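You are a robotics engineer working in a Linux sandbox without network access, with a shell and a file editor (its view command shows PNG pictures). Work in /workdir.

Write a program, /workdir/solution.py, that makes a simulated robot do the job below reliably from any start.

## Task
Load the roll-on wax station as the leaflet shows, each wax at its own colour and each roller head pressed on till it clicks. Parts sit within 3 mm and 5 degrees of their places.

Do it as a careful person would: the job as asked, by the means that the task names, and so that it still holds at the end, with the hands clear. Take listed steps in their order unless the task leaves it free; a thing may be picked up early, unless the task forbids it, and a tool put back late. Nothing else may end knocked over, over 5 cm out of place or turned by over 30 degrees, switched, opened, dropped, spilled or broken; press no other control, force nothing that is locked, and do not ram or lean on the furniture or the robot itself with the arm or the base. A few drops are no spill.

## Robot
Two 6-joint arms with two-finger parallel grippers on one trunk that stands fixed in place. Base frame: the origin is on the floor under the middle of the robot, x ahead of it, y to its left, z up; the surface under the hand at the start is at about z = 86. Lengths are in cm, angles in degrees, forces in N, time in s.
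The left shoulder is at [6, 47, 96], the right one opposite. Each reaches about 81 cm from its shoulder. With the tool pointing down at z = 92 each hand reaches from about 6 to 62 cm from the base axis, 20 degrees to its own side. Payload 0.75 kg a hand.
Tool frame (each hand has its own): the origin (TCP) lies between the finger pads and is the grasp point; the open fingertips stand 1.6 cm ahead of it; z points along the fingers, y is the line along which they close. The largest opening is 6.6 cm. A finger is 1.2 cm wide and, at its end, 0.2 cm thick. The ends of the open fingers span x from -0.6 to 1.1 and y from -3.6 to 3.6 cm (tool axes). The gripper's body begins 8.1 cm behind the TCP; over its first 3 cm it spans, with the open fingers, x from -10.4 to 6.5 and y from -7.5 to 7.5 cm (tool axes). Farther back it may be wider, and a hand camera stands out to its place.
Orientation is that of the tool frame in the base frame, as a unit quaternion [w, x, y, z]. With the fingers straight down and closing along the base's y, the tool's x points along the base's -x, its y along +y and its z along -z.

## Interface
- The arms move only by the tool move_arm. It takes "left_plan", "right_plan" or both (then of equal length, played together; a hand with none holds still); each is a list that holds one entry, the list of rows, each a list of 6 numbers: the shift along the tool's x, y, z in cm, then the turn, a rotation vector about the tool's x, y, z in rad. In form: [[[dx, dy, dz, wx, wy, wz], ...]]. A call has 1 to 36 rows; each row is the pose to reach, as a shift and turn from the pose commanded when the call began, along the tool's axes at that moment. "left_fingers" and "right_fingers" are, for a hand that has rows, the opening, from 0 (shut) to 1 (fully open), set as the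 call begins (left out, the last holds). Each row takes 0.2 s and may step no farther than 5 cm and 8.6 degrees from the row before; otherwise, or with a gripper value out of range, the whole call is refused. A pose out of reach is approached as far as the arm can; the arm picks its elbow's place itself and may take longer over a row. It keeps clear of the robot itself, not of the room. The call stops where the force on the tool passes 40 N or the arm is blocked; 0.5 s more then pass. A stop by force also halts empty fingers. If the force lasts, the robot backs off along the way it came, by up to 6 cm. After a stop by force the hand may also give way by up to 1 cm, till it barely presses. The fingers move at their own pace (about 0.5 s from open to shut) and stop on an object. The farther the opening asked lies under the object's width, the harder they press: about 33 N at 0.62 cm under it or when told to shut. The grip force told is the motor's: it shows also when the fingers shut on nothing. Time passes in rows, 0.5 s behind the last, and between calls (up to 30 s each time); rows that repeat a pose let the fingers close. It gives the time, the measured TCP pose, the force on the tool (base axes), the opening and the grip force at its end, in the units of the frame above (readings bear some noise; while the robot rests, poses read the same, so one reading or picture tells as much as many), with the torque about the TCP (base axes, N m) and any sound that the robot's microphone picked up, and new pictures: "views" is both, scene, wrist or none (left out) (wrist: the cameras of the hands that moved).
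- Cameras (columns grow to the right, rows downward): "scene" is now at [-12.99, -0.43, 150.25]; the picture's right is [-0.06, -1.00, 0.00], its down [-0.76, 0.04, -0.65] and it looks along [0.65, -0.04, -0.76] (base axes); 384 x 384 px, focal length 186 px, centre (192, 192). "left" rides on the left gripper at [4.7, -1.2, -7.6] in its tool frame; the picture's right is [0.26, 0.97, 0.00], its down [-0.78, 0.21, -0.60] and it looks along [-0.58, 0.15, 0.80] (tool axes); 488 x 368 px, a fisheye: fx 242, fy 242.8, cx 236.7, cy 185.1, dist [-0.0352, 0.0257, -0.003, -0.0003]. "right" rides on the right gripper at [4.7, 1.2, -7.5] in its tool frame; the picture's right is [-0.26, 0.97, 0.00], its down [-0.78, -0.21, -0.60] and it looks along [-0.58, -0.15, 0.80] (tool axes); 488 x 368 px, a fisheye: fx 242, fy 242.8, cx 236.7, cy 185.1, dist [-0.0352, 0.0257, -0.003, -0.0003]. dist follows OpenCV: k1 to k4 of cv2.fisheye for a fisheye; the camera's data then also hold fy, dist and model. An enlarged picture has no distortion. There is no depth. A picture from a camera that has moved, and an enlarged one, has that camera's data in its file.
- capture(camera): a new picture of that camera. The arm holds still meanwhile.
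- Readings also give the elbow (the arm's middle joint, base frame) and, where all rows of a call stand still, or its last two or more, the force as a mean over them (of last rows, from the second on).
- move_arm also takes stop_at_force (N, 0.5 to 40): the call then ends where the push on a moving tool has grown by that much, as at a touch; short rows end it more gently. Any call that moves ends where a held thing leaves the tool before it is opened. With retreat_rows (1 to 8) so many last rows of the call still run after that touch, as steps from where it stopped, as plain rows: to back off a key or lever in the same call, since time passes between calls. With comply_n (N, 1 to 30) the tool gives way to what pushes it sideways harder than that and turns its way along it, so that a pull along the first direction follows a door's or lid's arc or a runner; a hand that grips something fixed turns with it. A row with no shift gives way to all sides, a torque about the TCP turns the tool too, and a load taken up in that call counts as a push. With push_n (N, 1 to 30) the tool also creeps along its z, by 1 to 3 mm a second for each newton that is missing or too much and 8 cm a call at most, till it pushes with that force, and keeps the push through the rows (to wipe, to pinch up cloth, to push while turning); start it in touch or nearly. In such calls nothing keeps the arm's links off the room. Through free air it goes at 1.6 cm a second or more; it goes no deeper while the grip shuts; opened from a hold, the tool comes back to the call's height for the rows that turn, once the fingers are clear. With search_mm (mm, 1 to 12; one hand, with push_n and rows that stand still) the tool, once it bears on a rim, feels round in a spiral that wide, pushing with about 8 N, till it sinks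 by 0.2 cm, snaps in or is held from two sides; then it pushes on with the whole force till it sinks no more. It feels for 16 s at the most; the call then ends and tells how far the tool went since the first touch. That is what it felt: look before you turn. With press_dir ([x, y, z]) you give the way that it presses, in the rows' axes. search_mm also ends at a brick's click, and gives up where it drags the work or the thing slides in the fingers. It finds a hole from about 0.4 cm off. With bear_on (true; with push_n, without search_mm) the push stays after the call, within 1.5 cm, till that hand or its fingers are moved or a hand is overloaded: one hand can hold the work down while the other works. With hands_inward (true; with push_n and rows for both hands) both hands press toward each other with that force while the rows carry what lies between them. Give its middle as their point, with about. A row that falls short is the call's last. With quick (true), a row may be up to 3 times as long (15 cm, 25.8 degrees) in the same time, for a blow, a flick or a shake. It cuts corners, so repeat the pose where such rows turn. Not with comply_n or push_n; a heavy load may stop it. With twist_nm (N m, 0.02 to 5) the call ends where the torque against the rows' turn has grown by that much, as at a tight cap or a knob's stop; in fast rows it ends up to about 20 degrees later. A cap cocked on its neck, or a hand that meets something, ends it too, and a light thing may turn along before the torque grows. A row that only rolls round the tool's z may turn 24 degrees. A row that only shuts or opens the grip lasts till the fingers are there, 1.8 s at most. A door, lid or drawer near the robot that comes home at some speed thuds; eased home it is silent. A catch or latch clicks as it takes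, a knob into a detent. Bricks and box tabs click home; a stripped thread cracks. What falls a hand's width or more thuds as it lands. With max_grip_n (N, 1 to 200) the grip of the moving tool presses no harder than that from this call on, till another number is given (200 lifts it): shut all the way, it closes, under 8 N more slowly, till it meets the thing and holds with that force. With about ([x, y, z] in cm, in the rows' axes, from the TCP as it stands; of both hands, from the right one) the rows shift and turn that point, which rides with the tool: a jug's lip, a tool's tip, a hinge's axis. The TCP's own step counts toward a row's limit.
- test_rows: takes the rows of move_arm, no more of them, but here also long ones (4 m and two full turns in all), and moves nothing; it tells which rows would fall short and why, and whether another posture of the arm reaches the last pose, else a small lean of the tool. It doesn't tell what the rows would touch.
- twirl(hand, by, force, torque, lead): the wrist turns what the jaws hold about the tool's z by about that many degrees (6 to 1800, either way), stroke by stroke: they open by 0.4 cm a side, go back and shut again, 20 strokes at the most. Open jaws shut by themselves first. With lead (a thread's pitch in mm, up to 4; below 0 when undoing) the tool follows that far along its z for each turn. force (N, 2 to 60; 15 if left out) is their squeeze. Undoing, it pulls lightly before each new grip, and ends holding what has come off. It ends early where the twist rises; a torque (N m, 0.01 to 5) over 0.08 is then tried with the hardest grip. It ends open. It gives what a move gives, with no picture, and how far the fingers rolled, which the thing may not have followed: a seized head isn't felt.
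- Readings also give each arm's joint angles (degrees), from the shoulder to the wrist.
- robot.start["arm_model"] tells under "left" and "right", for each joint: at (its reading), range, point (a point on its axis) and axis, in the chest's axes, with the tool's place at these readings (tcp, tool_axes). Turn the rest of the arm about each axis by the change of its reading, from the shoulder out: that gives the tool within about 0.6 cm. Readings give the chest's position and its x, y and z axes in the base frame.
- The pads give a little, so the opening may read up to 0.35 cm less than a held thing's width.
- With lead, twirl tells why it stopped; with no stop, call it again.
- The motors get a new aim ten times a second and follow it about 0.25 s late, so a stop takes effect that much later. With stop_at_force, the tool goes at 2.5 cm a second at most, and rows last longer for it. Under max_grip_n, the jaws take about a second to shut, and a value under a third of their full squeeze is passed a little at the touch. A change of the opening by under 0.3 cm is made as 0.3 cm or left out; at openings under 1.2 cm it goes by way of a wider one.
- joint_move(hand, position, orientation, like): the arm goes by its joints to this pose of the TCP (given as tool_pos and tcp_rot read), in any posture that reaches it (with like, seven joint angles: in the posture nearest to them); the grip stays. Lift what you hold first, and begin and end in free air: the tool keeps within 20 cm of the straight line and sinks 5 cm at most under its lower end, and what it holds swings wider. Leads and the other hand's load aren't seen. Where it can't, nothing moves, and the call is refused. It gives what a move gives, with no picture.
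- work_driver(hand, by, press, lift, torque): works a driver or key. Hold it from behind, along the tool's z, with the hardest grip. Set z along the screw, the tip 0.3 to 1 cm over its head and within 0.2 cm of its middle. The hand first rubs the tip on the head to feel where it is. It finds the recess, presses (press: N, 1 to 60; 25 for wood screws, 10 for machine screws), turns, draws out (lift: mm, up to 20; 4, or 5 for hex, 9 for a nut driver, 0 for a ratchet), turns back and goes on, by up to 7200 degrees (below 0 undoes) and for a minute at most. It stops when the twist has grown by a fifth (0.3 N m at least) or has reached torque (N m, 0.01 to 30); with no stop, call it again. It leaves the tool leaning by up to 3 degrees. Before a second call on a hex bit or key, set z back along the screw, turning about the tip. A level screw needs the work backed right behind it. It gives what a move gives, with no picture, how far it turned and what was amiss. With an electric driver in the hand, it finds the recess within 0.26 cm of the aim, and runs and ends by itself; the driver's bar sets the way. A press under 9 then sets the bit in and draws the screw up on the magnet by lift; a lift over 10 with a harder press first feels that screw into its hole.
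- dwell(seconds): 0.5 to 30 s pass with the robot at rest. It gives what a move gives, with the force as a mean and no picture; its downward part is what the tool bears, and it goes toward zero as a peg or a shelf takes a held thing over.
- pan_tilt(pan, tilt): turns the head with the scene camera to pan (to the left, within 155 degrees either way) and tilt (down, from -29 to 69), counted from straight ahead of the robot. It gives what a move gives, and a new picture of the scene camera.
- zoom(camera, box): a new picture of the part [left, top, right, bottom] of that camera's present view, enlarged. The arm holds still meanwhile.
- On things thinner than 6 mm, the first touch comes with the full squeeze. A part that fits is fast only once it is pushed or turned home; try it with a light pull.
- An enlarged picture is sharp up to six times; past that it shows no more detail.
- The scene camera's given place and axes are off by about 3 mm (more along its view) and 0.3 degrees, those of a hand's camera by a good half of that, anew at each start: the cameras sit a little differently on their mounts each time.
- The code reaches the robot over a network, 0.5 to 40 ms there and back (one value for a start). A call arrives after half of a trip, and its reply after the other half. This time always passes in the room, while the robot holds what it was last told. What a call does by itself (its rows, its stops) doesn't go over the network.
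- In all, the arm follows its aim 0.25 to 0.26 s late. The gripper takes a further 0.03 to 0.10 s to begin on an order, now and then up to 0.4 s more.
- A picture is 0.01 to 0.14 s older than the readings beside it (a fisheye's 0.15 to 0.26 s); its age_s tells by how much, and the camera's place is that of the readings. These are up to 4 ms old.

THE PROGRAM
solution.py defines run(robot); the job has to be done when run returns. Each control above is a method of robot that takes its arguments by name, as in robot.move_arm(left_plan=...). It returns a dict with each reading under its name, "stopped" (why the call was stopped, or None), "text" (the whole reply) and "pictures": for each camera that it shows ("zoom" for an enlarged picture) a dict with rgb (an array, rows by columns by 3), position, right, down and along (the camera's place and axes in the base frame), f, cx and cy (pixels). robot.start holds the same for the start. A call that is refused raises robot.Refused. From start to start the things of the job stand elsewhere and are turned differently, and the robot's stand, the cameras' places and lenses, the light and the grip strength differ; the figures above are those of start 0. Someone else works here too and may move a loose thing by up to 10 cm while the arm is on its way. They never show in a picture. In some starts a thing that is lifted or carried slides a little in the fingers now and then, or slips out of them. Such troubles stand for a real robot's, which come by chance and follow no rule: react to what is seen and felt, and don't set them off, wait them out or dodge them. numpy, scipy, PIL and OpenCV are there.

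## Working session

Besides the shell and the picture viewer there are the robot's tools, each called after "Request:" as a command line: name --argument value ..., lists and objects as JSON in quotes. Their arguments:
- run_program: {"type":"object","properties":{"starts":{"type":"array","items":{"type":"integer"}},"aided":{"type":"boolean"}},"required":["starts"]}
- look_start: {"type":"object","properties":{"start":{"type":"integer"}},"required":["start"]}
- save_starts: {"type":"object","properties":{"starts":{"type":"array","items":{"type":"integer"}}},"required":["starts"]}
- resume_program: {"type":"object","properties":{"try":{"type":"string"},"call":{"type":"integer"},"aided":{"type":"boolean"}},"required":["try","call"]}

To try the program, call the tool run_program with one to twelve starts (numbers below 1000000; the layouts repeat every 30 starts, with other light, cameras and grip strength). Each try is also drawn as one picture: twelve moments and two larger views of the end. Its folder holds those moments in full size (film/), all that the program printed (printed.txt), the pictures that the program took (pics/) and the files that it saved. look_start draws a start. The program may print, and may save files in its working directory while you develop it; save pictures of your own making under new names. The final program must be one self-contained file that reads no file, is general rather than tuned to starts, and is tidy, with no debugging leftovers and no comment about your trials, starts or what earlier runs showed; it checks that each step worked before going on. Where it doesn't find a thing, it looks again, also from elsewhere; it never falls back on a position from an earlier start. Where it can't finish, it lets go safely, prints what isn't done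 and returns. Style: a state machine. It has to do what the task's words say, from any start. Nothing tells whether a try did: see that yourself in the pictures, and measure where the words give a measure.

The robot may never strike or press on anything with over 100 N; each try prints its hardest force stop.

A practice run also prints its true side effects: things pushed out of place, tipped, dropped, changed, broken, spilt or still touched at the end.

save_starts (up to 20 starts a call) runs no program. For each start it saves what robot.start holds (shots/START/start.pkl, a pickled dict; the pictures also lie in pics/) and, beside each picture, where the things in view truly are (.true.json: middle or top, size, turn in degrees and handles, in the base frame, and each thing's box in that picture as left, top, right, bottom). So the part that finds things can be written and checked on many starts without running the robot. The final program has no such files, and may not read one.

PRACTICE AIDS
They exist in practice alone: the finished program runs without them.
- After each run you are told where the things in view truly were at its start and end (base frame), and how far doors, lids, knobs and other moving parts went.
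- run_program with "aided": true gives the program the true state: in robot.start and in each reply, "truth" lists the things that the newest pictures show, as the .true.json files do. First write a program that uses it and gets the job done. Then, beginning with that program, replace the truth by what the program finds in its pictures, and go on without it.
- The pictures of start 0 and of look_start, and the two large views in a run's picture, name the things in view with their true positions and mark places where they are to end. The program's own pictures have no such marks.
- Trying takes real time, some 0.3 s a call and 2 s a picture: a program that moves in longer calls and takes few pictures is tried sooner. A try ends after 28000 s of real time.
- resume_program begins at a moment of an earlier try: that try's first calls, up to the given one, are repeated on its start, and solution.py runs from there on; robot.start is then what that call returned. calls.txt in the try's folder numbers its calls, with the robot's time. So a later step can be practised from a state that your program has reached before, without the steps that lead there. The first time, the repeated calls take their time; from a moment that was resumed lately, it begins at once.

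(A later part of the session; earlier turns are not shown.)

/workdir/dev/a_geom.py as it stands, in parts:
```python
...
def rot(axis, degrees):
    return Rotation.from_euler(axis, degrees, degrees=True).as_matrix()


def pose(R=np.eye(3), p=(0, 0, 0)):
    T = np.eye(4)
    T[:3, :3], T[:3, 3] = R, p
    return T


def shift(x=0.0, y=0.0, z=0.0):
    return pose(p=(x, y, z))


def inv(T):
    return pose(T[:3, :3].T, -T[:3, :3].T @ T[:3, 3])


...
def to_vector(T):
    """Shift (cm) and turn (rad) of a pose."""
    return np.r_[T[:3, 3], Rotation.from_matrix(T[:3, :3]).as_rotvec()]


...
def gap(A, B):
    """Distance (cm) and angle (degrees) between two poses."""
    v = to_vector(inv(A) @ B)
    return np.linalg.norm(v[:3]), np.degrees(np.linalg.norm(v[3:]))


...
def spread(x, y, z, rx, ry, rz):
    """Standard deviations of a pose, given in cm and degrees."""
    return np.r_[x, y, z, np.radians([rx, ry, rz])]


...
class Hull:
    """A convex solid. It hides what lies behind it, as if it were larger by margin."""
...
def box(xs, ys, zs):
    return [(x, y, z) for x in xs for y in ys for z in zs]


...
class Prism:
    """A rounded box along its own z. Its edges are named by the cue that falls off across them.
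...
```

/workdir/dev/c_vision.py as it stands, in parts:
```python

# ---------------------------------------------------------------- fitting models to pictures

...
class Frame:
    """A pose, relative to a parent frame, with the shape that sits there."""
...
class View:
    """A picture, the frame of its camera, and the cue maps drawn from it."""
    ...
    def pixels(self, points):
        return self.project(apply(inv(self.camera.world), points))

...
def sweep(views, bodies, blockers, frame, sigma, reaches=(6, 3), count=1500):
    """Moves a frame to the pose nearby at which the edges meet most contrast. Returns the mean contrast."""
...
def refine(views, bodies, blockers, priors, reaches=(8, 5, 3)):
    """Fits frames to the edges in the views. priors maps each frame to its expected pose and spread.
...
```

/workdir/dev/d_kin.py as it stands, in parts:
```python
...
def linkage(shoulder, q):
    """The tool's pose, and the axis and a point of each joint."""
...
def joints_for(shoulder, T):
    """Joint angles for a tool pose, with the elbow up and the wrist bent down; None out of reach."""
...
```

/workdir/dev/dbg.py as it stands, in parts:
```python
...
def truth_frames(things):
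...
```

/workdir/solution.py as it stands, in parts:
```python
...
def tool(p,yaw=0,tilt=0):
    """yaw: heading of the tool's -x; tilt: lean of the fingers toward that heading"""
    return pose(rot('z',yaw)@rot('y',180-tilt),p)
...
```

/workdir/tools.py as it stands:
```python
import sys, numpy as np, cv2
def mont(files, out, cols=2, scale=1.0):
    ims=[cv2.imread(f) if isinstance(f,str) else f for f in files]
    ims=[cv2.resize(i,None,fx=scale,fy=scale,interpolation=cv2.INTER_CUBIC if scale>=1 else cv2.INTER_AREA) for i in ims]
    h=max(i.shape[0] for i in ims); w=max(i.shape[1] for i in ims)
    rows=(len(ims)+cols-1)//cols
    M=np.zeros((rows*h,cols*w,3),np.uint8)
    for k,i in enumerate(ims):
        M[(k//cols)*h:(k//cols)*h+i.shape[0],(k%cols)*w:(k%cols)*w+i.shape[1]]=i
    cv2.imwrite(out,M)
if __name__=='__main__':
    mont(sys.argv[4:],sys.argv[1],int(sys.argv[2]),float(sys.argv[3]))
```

View /workdir/v/a.png

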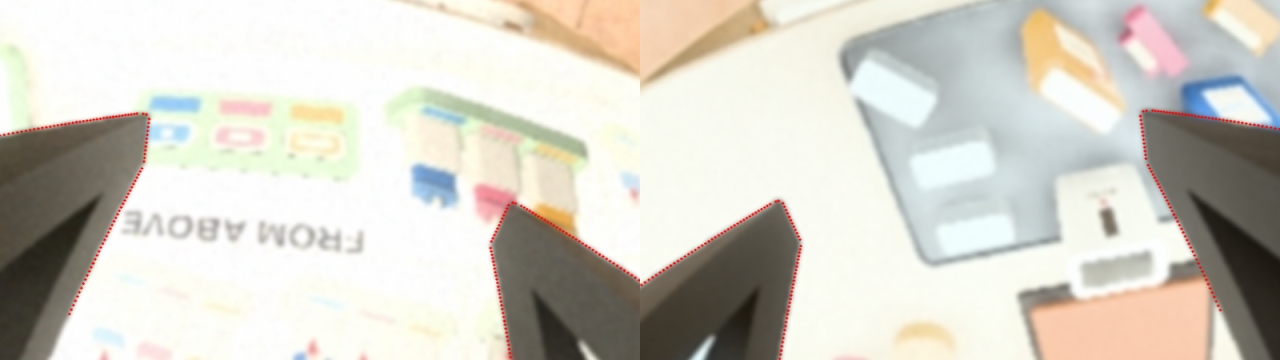

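```bash
cd /workdir; cat > dev/b_parts.py <<'EOF'


# ---------------------------------------------------------------- shapes
# A part's frame: origin in the middle of its underside, x along its width, z up.

COLOURS = ("honey", "rose", "azulene")
ROLLER_WIDTH = {"honey": 4.0, "rose": 2.4, "azulene": 1.2}
BAY_PITCH, BAY_Y, BAY_FLOOR = 8.0, 1.0, 1.2


def dock_shape():
    shape = [Prism((25.5, 10.7), 1.6, (0, 3.4), rim="green", step=0.5)]
    for k, colour in enumerate(COLOURS):
        x = (k - 1) * BAY_PITCH
        shape.append(Prism((6.66, 3.88), 0.9, (3.4, 3.4), top="hole", at=shift(x, BAY_Y)))
        shape.append(Prism((5.8, 2.0), 0.02, (3.4, 3.4), top=colour, at=shift(x, -3.1)))
    return shape


def tray_shape():
    return [Prism((41.0, 20.5), 1.5, (0, 0.8), rim="dark", step=0.8, opaque=False)]


def heater_shape():
    return [Prism((6.5, 3.7), 0.83, (0, 9.8), rim="any", top="white"),
            Prism((5.1, 2.3), 0.45, (9.8, 9.8), top="hole")]


def refill_shape(colour):
    return [Prism((4.97, 2.18), 0.5, (0, 10.35), rim=colour),
            Prism((4.2, 1.5), 0.32, (10.35, 11.18), rim="white")]


def head_shape(colour):
    width = ROLLER_WIDTH[colour]
    across = rot("y", 90)
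    ears = [Prism((1.8, 1.6), 0.2, (x - 0.15, x + 0.15), rim=colour, at=pose(across, (0, 0, 1.9)), step=0.2)
            for x in (-width / 2 - 0.21, width / 2 + 0.21)]
    roller = Prism((1.18, 1.18), 0.589, (-width / 2, width / 2), rim="white", at=pose(across, (0, 0, 2.12)), step=0.2)
    return [Prism((4.98, 2.17), 0.5, (0, 1.57), rim=colour, step=0.2), roller] + ears


def cover_shape():
    return [Prism((5.62, 2.82), 0.67, (0, 2.55), rim="faint", top="clear", step=0.2, opaque=False)]


def finger_corners(side, opening, whole=True):
    """A finger in the tool's frame, from sections (z, span in x, span in y beyond the opening)."""
    sections = [(1.52, (-0.1, 0.87), (-0.03, 0.15)), (-3.7, (-1.89, 1.92), (0.45, 2.4))]
    if whole:
        sections += [(-5.2, (-2.7, 2.9), (0.5, 2.6)), (-7.6, (-2.0, 2.0), (0.5, 2.6))]
    return [(x, side * (opening / 2 + y), z) for z, xs, ys in sections for x in xs for y in ys]


def housing_corners(camera_y):
    """The gripper's rail, its two camera housings and its motor, in the tool's frame."""
    return [box((-2.0, 2.2), (-7.5, 7.5), (-9.9, -7.4)),
            box((2.0, 6.5), (camera_y - 1.0, camera_y + 1.0), (-9.2, -6.9)),
            [(x, y, z) for x, z in ((-10.4, -9.6), (-3.5, -12.5), (-11.8, -12.6), (-4.0, -14.6)) for y in (-2.6, 2.6)],
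            box((-4.0, 3.0), (-3.5, 3.5), (-23.0, -9.0))]
EOF
cat > dev/e_arm.py <<'EOF'


# ---------------------------------------------------------------- the arm

FULL_OPENING = 6.6
FRICTION = np.array([0.25, 0.45, 0.35, 0.4, 0.5, 0.3])     # how far each joint trails its command


def camera_pose(picture):
    u, _, v = np.linalg.svd(np.c_[picture["right"], picture["down"], picture["along"]])
    return pose(u @ v, picture["position"])


class Arm:
    """One arm. Its moves are given in true poses; it makes up for what the joints misread."""

    def __init__(self, robot, side):
        start = robot.start
        self.robot, self.side = robot, side
        self.shoulder = np.array(start["arm_model"][side]["point"][1]) + start["chest position"]
        self.sightings = []
        self.tool = Frame(np.eye(4), name=side)
        self.note(start)
        self.command = self.read
        self.lens = start["pictures"][side]
        self.camera = Frame(inv(self.read) @ camera_pose(self.lens), parent=self.tool)
        self.note(start)

    def note(self, reply):
        w, x, y, z = reply[self.side + "_tcp_rot"]
        self.reply = reply
        self.read = pose(Rotation.from_quat([x, y, z, w]).as_matrix(), reply[self.side + "_tool_pos"])
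        self.q = joints_for(self.shoulder, self.read)
        self.opening = reply[self.side + "_grip_width"]
        self.force = np.array(reply[self.side + "_contact_force"])
        self.tool.T = linkage(self.shoulder, self.q + self.misreading(self.q))[0]
        self.tool.shape = [Hull(finger_corners(s, self.opening), 0.15) for s in (1, -1)]

    def misreading(self, q):
        """True less read joint angles near the posture q, from where the cameras found the tool."""
        if not self.sightings:
            return np.zeros(6)
        postures, errors = (np.array(column) for column in zip(*self.sightings))

        def smooth(at):
            weights = 1 / (20.0 ** 2 + ((postures - at)[:, :5] ** 2).sum(1)) ** 2
            return weights @ errors / weights.sum()
        nearness = np.exp(-((postures[-1] - q)[:5] ** 2).sum() / (2 * 20.0 ** 2))
        return smooth(q) + nearness * (errors[-1] - smooth(postures[-1]))

    def sighted(self):
        """Takes the tool's frame, just fitted to pictures, as its true pose."""
        q = joints_for(self.shoulder, self.tool.T)
        if q is not None:
            self.sightings.append((self.q, q - self.q))

    def reading_for(self, T):
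        q = joints_for(self.shoulder, T)
        return q - self.misreading(q - self.misreading(q))

    def send(self, commands, opening=None, **options):
        """Plays commanded joint angles as rows."""
        if opening is not None:
            options[self.side + "_fingers"] = min(1.0, opening / FULL_OPENING)
        poses = [linkage(self.shoulder, q)[0] for q in commands]
        rows = [to_vector(inv(self.command) @ T).tolist() for T in poses]
        reply = self.robot.move_arm(**{self.side + "_plan": [rows]}, **options)
        self.command = poses[-1]
        self.note(reply)
        return reply
EOF
cat > dev/exp_common.py <<'EOF'
import time
def down(p,heading=0,tilt=0): return pose(rot('z',heading)@rot('y',180-tilt),p)
def goto(a,T,hold=2,**kw):
    q0=joints_for(a.shoulder,a.command); q1=a.reading_for(T); d,an=gap(a.command,linkage(a.shoulder,q1)[0])
    n=int(max(d/2.0,an/4.5,np.abs(q1-q0).max()/5,1)+.99); s=(1-np.cos(np.pi*np.arange(1,n+1)/n))/2
    Q=[q0+(q1-q0)*k for k in s]+[q1]*hold
    for i in range(0,len(Q),25): r=a.send(Q[i:i+25],**kw)
    return r
def zoom(robot,name,lens,camera,points,least,margin=8):
    uv=View(lens,camera).pixels(np.array(points,float)); lo,hi=uv.min(0)-margin,uv.max(0)+margin
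    size=np.array(lens['rgb'].shape[1::-1]); side=min(max(least,(hi-lo).max()),size.min())
    c=np.clip((lo+hi)/2-side/2,0,size-side)
    p=robot.zoom(camera=name,box=[int(v) for v in np.r_[c,c+side]])['pictures']['zoom']
    v=View(p,camera); v.picture=p; return v
def first_sight(robot,a,B):
    v=View(robot.capture(camera=a.side)['pictures'][a.side],a.camera)
    F=Frame(np.eye(4),[Hull(finger_corners(s,a.opening,False)) for s in (1,-1)],a.tool); M=a.camera.T.copy(); sg=spread(.15,.15,.2,.2,.2,.2)
    sweep([v],[F],[],a.camera,1.3*sg,(4,2),500); t=refine([v],[F],[],{a.camera:(M,sg)},(5,3)); print('mount',t[F],a.camera.T[:3,3]-M[:3,3])
    T0=a.tool.T.copy()
    for k in (1,2): s=sweep([v],B,B+[a.tool],a.tool,spread(1.2,1.2,1,3,3,3)/k,(10,5,3),3000)
    t=refine([v],B,B+[a.tool],{a.tool:(T0,spread(2,2,2,5,5,5))}); a.sighted(); print('first',s,sum(t.values()),a.sightings[-1][1])
EOF
cat > dev/x1.py <<'EOF'
def run(robot):
    B=truth_frames(robot.start['truth']); log=[]
    A={h:Arm(robot,h) for h in ('left','right')}
    dock=[b for b in B if 'dock' in b.name][0]; tray=[b for b in B if 'tray' in b.name][0]
    goto(A['right'],down([28,-25,112],30,0))
    goto(A['left'],down([34,22,110],-60,10))
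    for a in A.values(): first_sight(robot,a,B)
    def see(a,tag,boxes=((110,5,350,245),)):
        T0=a.tool.T.copy(); V=[]; P=[]
        for bx in boxes:
            p=robot.zoom(camera=a.side,box=list(bx))['pictures']['zoom']; V.append(View(p,a.camera)); P.append(p)
        sweep(V,B,B+[a.tool],a.tool,spread(.4,.4,.4,1,1,1),(10,5),600)
        t=refine(V,B,B+[a.tool],{a.tool:(T0,spread(1,1,1,2,2,2))}); a.sighted()
        qc=joints_for(a.shoulder,a.command)
        print(a.side,tag,'q',a.q.round(1),'lag',qc-a.q,'mis',a.sightings[-1][1],sum(t.values()))
        log.append((a.side,tag,qc,a.q,a.tool.T.copy(),a.camera.T.copy(),P,a.force))
    def wave(a):
        q0=joints_for(a.shoulder,a.command)
        for k in list(range(1,9))+list(range(7,-9,-1))+list(range(-7,1)):
            a.send([q0+k*np.array([.15,.15,-.2,.3,.3,.3])]*3); see(a,f'w{k}')
    a=A['left']; c=dock.T[:3,3]
    for d,hd,tl in [((0,0,14),-90,25),((0,4,10),-20,10),((0,-3,11),-60,25),((3,0,12),0,0),((0,3,9),-90,25)]:
        goto(a,down(c+d,hd,tl)); see(a,'dock')
    wave(a)
    goto(a,down([25,40,116],-20,0))
    a=A['right']
    for b in B:
        if b in (dock,tray): continue
        for hd,tl in [(20,10),(80,25)]:
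            p=b.T[:3,3].copy(); p[2]=102.5
            if joints_for(a.shoulder,down(p,hd,tl)) is None or np.linalg.norm(down(p,hd,tl)@[0,0,-20,1]-np.r_[a.shoulder,1])>57: continue
            goto(a,down(p,hd,tl)); see(a,b.name[:6].replace(' ','_'),((110,5,350,245),(170,50,300,180)))
    goto(a,down([36,-12,102.5],80,25)); wave(a)
    pickle.dump((robot.start,log),open('log.pkl','wb'))
EOF
cat > mk.sh <<'EOF'
#!/bin/sh
# usage: mk.sh files...   (concatenates dev pieces into solution.py)
cd /workdir/dev; cat "$@" | grep -v '^from tools import' > ../solution.py; python3 -m py_compile ../solution.py
EOF
chmod +x mk.sh; ./mk.sh a_geom.py b_parts.py c_vision.py d_kin.py e_arm.py dbg.py exp_common.py x1.py
```

```text
(no output)
```

Request:
run_program --starts '[3]' --aided true

```text
start 3: the program ran to its end; ended at 184 s after 190 calls; force stops 0; side effects: none; picture: runs/007_start3/film.png
truly, at the start (base frame, cm): wax heater dock middle [37.3, 30.7, 87.7], turned -96.0 degrees; cartridge heater middle [43.8, 9.3, 91.3], turned -87.0 degrees; honey wax refill middle [38.5, -8.5, 92.0], turned -90.0 degrees; dust cover middle [34.2, -22.1, 87.7], turned -73.0 degrees; cartridge heater middle [44.4, -0.5, 91.3], turned -87.0 degrees; rose wax refill middle [37.0, 4.5, 92.0], turned -5.0 degrees; dust cover middle [39.5, -20.4, 87.7], turned -87.0 degrees; cartridge heater middle [44.9, -10.3, 91.3], turned -87.0 degrees; azulene wax refill middle [37.9, -0.9, 92.0], turned -87.0 degrees; dust cover middle [45.7, -20.1, 87.7], turned -87.0 degrees; yellow roller head middle [30.9, -3.3, 87.5], turned 102.0 degrees; pink roller head middle [33.1, -13.2, 87.5], turned -143.0 degrees; blue roller head middle [31.2, 8.6, 87.8], turned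 -87.0 degrees; waxing parts tray middle [38.7, -5.7, 86.4], turned -87.0 degrees; practice pad middle [59.5, -11.0, 87.1], turned -90.0 degrees; palettes drawer middle [45.4, -1.0, 74.2], slid to 0.0 (shut 0.0, open 30.8)
truly, at the end (base frame, cm): wax heater dock middle [37.3, 30.7, 87.7], turned -96.0 degrees; cartridge heater middle [43.8, 9.3, 91.3], turned -87.0 degrees; honey wax refill middle [38.5, -8.5, 92.0], turned -90.0 degrees; dust cover middle [34.2, -22.1, 87.7], turned -73.0 degrees; cartridge heater middle [44.4, -0.5, 91.3], turned -87.0 degrees; rose wax refill middle [37.0, 4.5, 92.0], turned -5.0 degrees; dust cover middle [39.5, -20.4, 87.7], turned -87.0 degrees; cartridge heater middle [44.9, -10.3, 91.3], turned -87.0 degrees; azulene wax refill middle [37.9, -0.9, 92.0], turned -87.0 degrees; dust cover middle [45.7, -20.1, 87.7], turned -87.0 degrees; yellow roller head middle [30.9, -3.3, 87.5], turned 102.0 degrees; pink roller head middle [33.1, -13.2, 87.5], turned -143.0 degrees; blue roller head middle [31.2, 8.6, 87.8], turned -87.0 degrees; waxing parts tray middle [38.7, -5.7, 86.4], turned -87.0 degrees; practice pad middle [59.5, -11.0, 87.1], turned -90.0 degrees; facial sponge middle [57.0, -30.0, 87.2]
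truly, parts that move: palettes drawer slides from 0 (shut) to 308 (open) mm: 0 at the start, 0 to 0 on the way, 0 at the end; sachets drawer slides from 0 (shut) to 308 (open) mm: 0 at the start, 0 to 0 on the way, 0 at the end; bench scale tare button slides from 0 (shut) to 2 (open) mm: -0 at the start, -0 to -0 on the way, -0 at the end
 -0.73] [1042 1515]
right w0 q [ 43.4   8.1  90.4  15.5  63.6 -41.5] lag [ 0.17 -0.71  0.44 -0.51 -0.27  0.04] mis [-0.43 -0.81  1.16  1.6  -1.31 -0.64] [1032 1472]
right w-1 q [ 43.4   8.1  90.6  15.   63.4 -41.7] lag [-0.02 -0.82  0.51 -0.37 -0.38 -0.07] mis [-0.48 -0.78  1.11  1.71 -1.29 -0.67] [1061 1472]
right w-2 q [ 43.1   8.1  90.8  15.   62.9 -42.4] lag [ 0.13 -0.98  0.49 -0.62 -0.23  0.32] mis [-0.51 -0.83  1.2   1.77 -1.4  -0.73] [1039 1480]
right w-3 q [ 43.1   8.   91.1  14.4  62.7 -42.4] lag [ 0.02 -1.06  0.38 -0.33 -0.32  0.02] mis [-0.49 -0.87  1.28  1.75 -1.51 -0.91] [ 880 1499]
right w-4 q [ 42.9   7.9  91.2  14.4  62.5 -42.9] lag [ 0.05 -1.05  0.43 -0.64 -0.36  0.27] mis [-0.44 -0.77  1.15  1.64 -1.4  -0.7 ] [ 987 1502]
right w-5 q [ 42.6   7.8  91.3  14.3  62.3 -43.3] lag [ 0.16 -1.11  0.54 -0.82 -0.51  0.37] mis [-0.48 -0.8   1.17  1.73 -1.4  -0.81] [ 975 1493]
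right w-6 q [ 42.6   7.5  91.6  13.6  61.9 -43.4] lag [ 0.06 -0.98  0.47 -0.43 -0.36  0.11] mis [-0.47 -0.87  1.3   1.76 -1.53 -0.76] [ 867 1503]
right w-7 q [ 42.5   7.2  92.1  13.6  61.4 -43.7] lag [ 0.02 -0.89  0.18 -0.71 -0.24  0.16] mis [-0.48 -0.86  1.27  1.71 -1.5  -0.76] [1054 1496]
right w-8 q [ 42.4   7.2  92.2  13.1  61.3 -43.8] lag [-0.08 -0.98  0.24 -0.57 -0.35 -0.03] mis [-0.47 -0.87  1.23  1.62 -1.4  -0.74] [ 959 1501]
right w-7 q [ 42.5   7.2  92.2  12.9  61.3 -43.8] lag [ 0.03 -0.81  0.05 -0.   -0.08  0.21] mis [-0.51 -0.86  1.23  1.77 -1.39 -0.77] [1015 1502]
right w-6 q [ 42.5   7.1  92.3  13.4  61.3 -43.8] lag [ 0.19 -0.6  -0.2  -0.18  0.19  0.52] mis [-0.5  -0.8   1.16  1.78 -1.36 -0.76] [1082 1500]
right w-5 q [ 42.7   7.1  92.2  13.4  61.6 -42.8] lag [ 0.1  -0.47 -0.29  0.11  0.21 -0.21] mis [-0.48 -0.83  1.25  1.76 -1.46 -0.86] [1067 1493]
right w-4 q [ 42.7   7.1  92.1  14.1  62.  -42.9] lag [ 0.27 -0.33 -0.46 -0.34  0.15  0.22] mis [-0.45 -0.9   1.32  1.7  -1.54 -0.73] [ 978 1493]
right w-3 q [ 42.9   7.1  92.1  14.1  62.2 -42.4] lag [ 0.18 -0.15 -0.64 -0.01  0.23 -0.  ] mis [-0.46 -0.86  1.3   1.72 -1.54 -0.82] [ 973 1517]
right w-2 q [ 42.9   7.1  91.9  14.8  62.7 -42.5] lag [ 0.38 -0.02 -0.61 -0.44 -0.01  0.4 ] mis [-0.43 -0.85  1.3   1.69 -1.5  -0.67] [1224 1512]
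right w-1 q [ 43.1   7.1  91.7  14.8  62.7 -42. ] lag [ 0.33  0.2  -0.67 -0.14  0.28  0.21] mis [-0.44 -0.85  1.24  1.69 -1.44 -0.79] [ 918 1507]
right w0 q [ 43.2   7.1  91.4  14.8  63.2 -41.6] lag [ 0.3   0.28 -0.53  0.16  0.13  0.18] mis [-0.5  -0.92  1.38  1.83 -1.59 -0.87] [ 878 1516]
```

```bash
cd /workdir; ls; ls dev runs; wc -l dev/*; cat mk.sh; cat dev/a_geom.py dev/b_parts.py
```

```text
__pycache__
dev
layouts.py
mk.sh
pics
runs
shots
solution.py
start0
tools.py
v
dev:
P.pkl
a_geom.py
b_parts.py
base0.py
c_vision.py
d_kin.py
dbg.py
e_arm.py
exp_common.py
grip0.py
t1.py
t2.py
t3.pkl
t3.py
t4.pkl
t4.py
t5.py
t6.py
t7.py
t8.py
x1.py

runs:
002_start1
003_start0
004_start0
005_start0
006_start0
007_start3
   54 dev/P.pkl
  175 dev/a_geom.py
   60 dev/b_parts.py
   31 dev/base0.py
  212 dev/c_vision.py
   45 dev/d_kin.py
   26 dev/dbg.py
   70 dev/e_arm.py
   21 dev/exp_common.py
    6 dev/grip0.py
   18 dev/t1.py
   10 dev/t2.py
   65 dev/t3.pkl
   31 dev/t3.py
   10 dev/t4.pkl
   79 dev/t4.py
   16 dev/t5.py
    8 dev/t6.py
   17 dev/t7.py
   27 dev/t8.py
   34 dev/x1.py
 1015 total
#!/bin/sh
# usage: mk.sh files...   (concatenates dev pieces into solution.py)
cd /workdir/dev; cat "$@" | grep -v '^from tools import' > ../solution.py; python3 -m py_compile ../solution.py
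import cv2
import numpy as np
from scipy.spatial import ConvexHull
from scipy.spatial.transform import Rotation

# ---------------------------------------------------------------- geometry (cm, degrees)

UP = np.array([0.0, 0.0, 1.0])


def rot(axis, degrees):
    return Rotation.from_euler(axis, degrees, degrees=True).as_matrix()


def pose(R=np.eye(3), p=(0, 0, 0)):
    T = np.eye(4)
    T[:3, :3], T[:3, 3] = R, p
    return T


def shift(x=0.0, y=0.0, z=0.0):
    return pose(p=(x, y, z))


def inv(T):
    return pose(T[:3, :3].T, -T[:3, :3].T @ T[:3, 3])


def apply(T, points):
    return np.asarray(points) @ T[:3, :3].T + T[:3, 3]


def to_vector(T):
    """Shift (cm) and turn (rad) of a pose."""
    return np.r_[T[:3, 3], Rotation.from_matrix(T[:3, :3]).as_rotvec()]


def from_vector(v):
    return pose(Rotation.from_rotvec(v[3:]).as_matrix(), v[:3])


def gap(A, B):
    """Distance (cm) and angle (degrees) between two poses."""
    v = to_vector(inv(A) @ B)
    return np.linalg.norm(v[:3]), np.degrees(np.linalg.norm(v[3:]))


def unit(v):
    return v / np.maximum(np.linalg.norm(v, axis=-1, keepdims=True), 1e-9)


def spread(x, y, z, rx, ry, rz):
    """Standard deviations of a pose, given in cm and degrees."""
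    return np.r_[x, y, z, np.radians([rx, ry, rz])]


def ramp(value, low, high):
    return np.clip((value - low) / (high - low), 0.0, 1.0)


class Hull:
    """A convex solid. It hides what lies behind it, as if it were larger by margin."""

    def __init__(self, corners, margin=-0.03):
        self.corners, self.margin = np.array(corners, float), margin
        self.planes = np.unique(ConvexHull(self.corners).equations.round(5), axis=0)
        self.centre = (self.corners.min(0) + self.corners.max(0)) / 2
        self.radius = np.linalg.norm(self.corners - self.centre, axis=1).max()

    def distance(self, points):
        """Distance to the farthest face plane; below zero inside."""
        return (points @ self.planes[:, :3].T + self.planes[:, 3]).max(-1)

    def hides(self, eye, points):
        hidden = np.zeros(len(points), bool)
        rays = points - eye
        near = np.linalg.norm(np.cross(unit(rays), self.centre - eye), axis=1) < self.radius + 0.5
        if near.any():
            start = self.planes[:, :3] @ eye + self.planes[:, 3] - self.margin
            slope = rays[near] @ self.planes[:, :3].T
            slope[np.abs(slope) < 1e-9] = 1e-9
            cut = -start / slope
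            enter = np.where(slope < 0, cut, 0.0).max(1)
            leave = np.where(slope > 0, cut, 1.0).min(1)
            hidden[near] = enter < leave
        return hidden

    def edges(self, eye):
        """Points, tangents and outward directions along its outline, which is darker than the rest."""
        rays = unit(self.corners - eye)
        ahead = unit(self.centre - eye)
        across = unit(np.cross(ahead, [0.0, 1.0, 0.0]))
        flat = rays @ np.c_[across, np.cross(ahead, across)] / (rays @ ahead)[:, None]
        loop = self.corners[ConvexHull(flat).vertices]
        groups = []
        for a, b in zip(loop, np.roll(loop, 1, 0)):
            points = np.linspace(a, b, int(np.linalg.norm(b - a) / 0.08) + 2)[1:-1]
            points = points[points[:, 2] > -1.5]
            groups.append((points, np.tile(unit(b - a), (len(points), 1)), unit(points - self.centre), "dark"))
        return groups


def box(xs, ys, zs):
    return [(x, y, z) for x in xs for y in ys for z in zs]


def outline(a, b, r, step):
    """Points and outward normals along a rounded rectangle of half sizes a, b."""
    points, normals = [], []
    arcs = max(2, int(round(1.57 * r / step)))
    for k, (sx, sy) in enumerate([(1, 1), (-1, 1), (-1, -1), (1, -1)]):
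        corner = np.array([sx * (a - r), sy * (b - r)])
        for turn in (k + (np.arange(arcs) + 0.5) / arcs) * np.pi / 2:
            normal = np.array([np.cos(turn), np.sin(turn)])
            points.append(corner + r * normal)
            normals.append(normal)
        normal = np.array([np.cos((k + 1) * np.pi / 2), np.sin((k + 1) * np.pi / 2)])
        length = 2 * ((a, b)[k % 2] - r)
        count = int(round(length / step))
        for along in (np.arange(count) + 0.5) / max(count, 1) * length:
            points.append(corner + r * normal + along * np.array([-normal[1], normal[0]]))
            normals.append(normal)
    return np.array(points), np.array(normals)


class Prism:
    """A rounded box along its own z. Its edges are named by the cue that falls off across them.

    rim: the cue of its outline; top: the cue round its top face, where that is seen.
    A prism without height is a print or the mouth of a hole, and has only its top edge.
    """

    def __init__(self, size, r, zs, rim=None, top=None, at=np.eye(4), step=0.3, opaque=True):
        self.half, self.r, self.zs = np.array(size) / 2, r, zs
        self.rim, self.top, self.at, self.step, self.opaque = rim, top, at, step, opaque
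        self.ring, self.normals = outline(*self.half, r, step)
        self.hull = None
        if zs[1] > zs[0]:
            turns = np.radians([0, 22.5, 45, 67.5, 90])
            quarter = self.half - r + r * np.c_[np.cos(turns), np.sin(turns)]
            self.hull = Hull(apply(at, [(sx * x, sy * y, z) for x, y in quarter
                                        for sx in (1, -1) for sy in (1, -1) for z in zs]))

    def hides(self, eye, points):
        return self.hull.hides(eye, points) if self.hull and self.opaque else np.zeros(len(points), bool)

    def edges(self, eye):
        """Points, tangents, outward directions and cues of the edges that face the eye."""
        eye = apply(inv(self.at), eye)
        side = np.c_[self.normals, np.zeros(len(self.ring))]
        side_seen = ((eye[:2] - self.ring) * self.normals).sum(1) > 0
        tangent = np.cross(UP, side)
        groups = []
        for z, sign in ((self.zs[1], 1), (self.zs[0], -1)):
            points = np.c_[self.ring, np.full(len(self.ring), z)]
            cap_seen = (eye[2] - z) * sign > 0
            if sign > 0 and cap_seen and self.top:
                groups.append((points, tangent, side, self.top))
            elif self.rim:
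                on = side_seen != cap_seen
                groups.append((points[on], tangent[on], side[on] + sign * UP, self.rim))
        if self.rim:
            count = max(2, int((self.zs[1] - self.zs[0]) / self.step))
            heights = self.zs[0] + (np.arange(count) + 0.5) / count * (self.zs[1] - self.zs[0])
            for signs in np.array([(1, 1), (-1, 1), (-1, -1), (1, -1)]):
                corner = signs * (self.half - self.r)
                toward = eye[:2] - corner
                opening = np.arccos(min(1.0, self.r / np.linalg.norm(toward)))
                for turn in np.arctan2(toward[1], toward[0]) + np.array([opening, -opening]):
                    normal = np.array([np.cos(turn), np.sin(turn)])
                    if (normal * signs >= 0).all():
                        points = np.c_[np.tile(corner + self.r * normal, (count, 1)), heights]
                        groups.append((points, np.tile(UP, (count, 1)), np.tile([*normal, 0], (count, 1)), self.rim))
        R = self.at[:3, :3]
        return [(apply(self.at, p), t @ R.T, o @ R.T, cue) for p, t, o, cue in groups if len(p)]


# ---------------------------------------------------------------- shapes
# A part's frame: origin in the middle of its underside, x along its width, z up.

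COLOURS = ("honey", "rose", "azulene")
ROLLER_WIDTH = {"honey": 4.0, "rose": 2.4, "azulene": 1.2}
BAY_PITCH, BAY_Y, BAY_FLOOR = 8.0, 1.0, 1.2


def dock_shape():
    shape = [Prism((25.5, 10.7), 1.6, (0, 3.4), rim="green", step=0.5)]
    for k, colour in enumerate(COLOURS):
        x = (k - 1) * BAY_PITCH
        shape.append(Prism((6.66, 3.88), 0.9, (3.4, 3.4), top="hole", at=shift(x, BAY_Y)))
        shape.append(Prism((5.8, 2.0), 0.02, (3.4, 3.4), top=colour, at=shift(x, -3.1)))
    return shape


def tray_shape():
    return [Prism((41.0, 20.5), 1.5, (0, 0.8), rim="dark", step=0.8, opaque=False)]


def heater_shape():
    return [Prism((6.5, 3.7), 0.83, (0, 9.8), rim="any", top="white"),
            Prism((5.1, 2.3), 0.45, (9.8, 9.8), top="hole")]


def refill_shape(colour):
    return [Prism((4.97, 2.18), 0.5, (0, 10.35), rim=colour),
            Prism((4.2, 1.5), 0.32, (10.35, 11.18), rim="white")]


def head_shape(colour):
    width = ROLLER_WIDTH[colour]
    across = rot("y", 90)
    ears = [Prism((1.8, 1.6), 0.2, (x - 0.15, x + 0.15), rim=colour, at=pose(across, (0, 0, 1.9)), step=0.2)
            for x in (-width / 2 - 0.21, width / 2 + 0.21)]
    roller = Prism((1.18, 1.18), 0.589, (-width / 2, width / 2), rim="white", at=pose(across, (0, 0, 2.12)), step=0.2)
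    return [Prism((4.98, 2.17), 0.5, (0, 1.57), rim=colour, step=0.2), roller] + ears


def cover_shape():
    return [Prism((5.62, 2.82), 0.67, (0, 2.55), rim="faint", top="clear", step=0.2, opaque=False)]


def finger_corners(side, opening, whole=True):
    """A finger in the tool's frame, from sections (z, span in x, span in y beyond the opening)."""
    sections = [(1.52, (-0.1, 0.87), (-0.03, 0.15)), (-3.7, (-1.89, 1.92), (0.45, 2.4))]
    if whole:
        sections += [(-5.2, (-2.7, 2.9), (0.5, 2.6)), (-7.6, (-2.0, 2.0), (0.5, 2.6))]
    return [(x, side * (opening / 2 + y), z) for z, xs, ys in sections for x in xs for y in ys]


def housing_corners(camera_y):
    """The gripper's rail, its two camera housings and its motor, in the tool's frame."""
    return [box((-2.0, 2.2), (-7.5, 7.5), (-9.9, -7.4)),
            box((2.0, 6.5), (camera_y - 1.0, camera_y + 1.0), (-9.2, -6.9)),
            [(x, y, z) for x, z in ((-10.4, -9.6), (-3.5, -12.5), (-11.8, -12.6), (-4.0, -14.6)) for y in (-2.6, 2.6)],
            box((-4.0, 3.0), (-3.5, 3.5), (-23.0, -9.0))]
```

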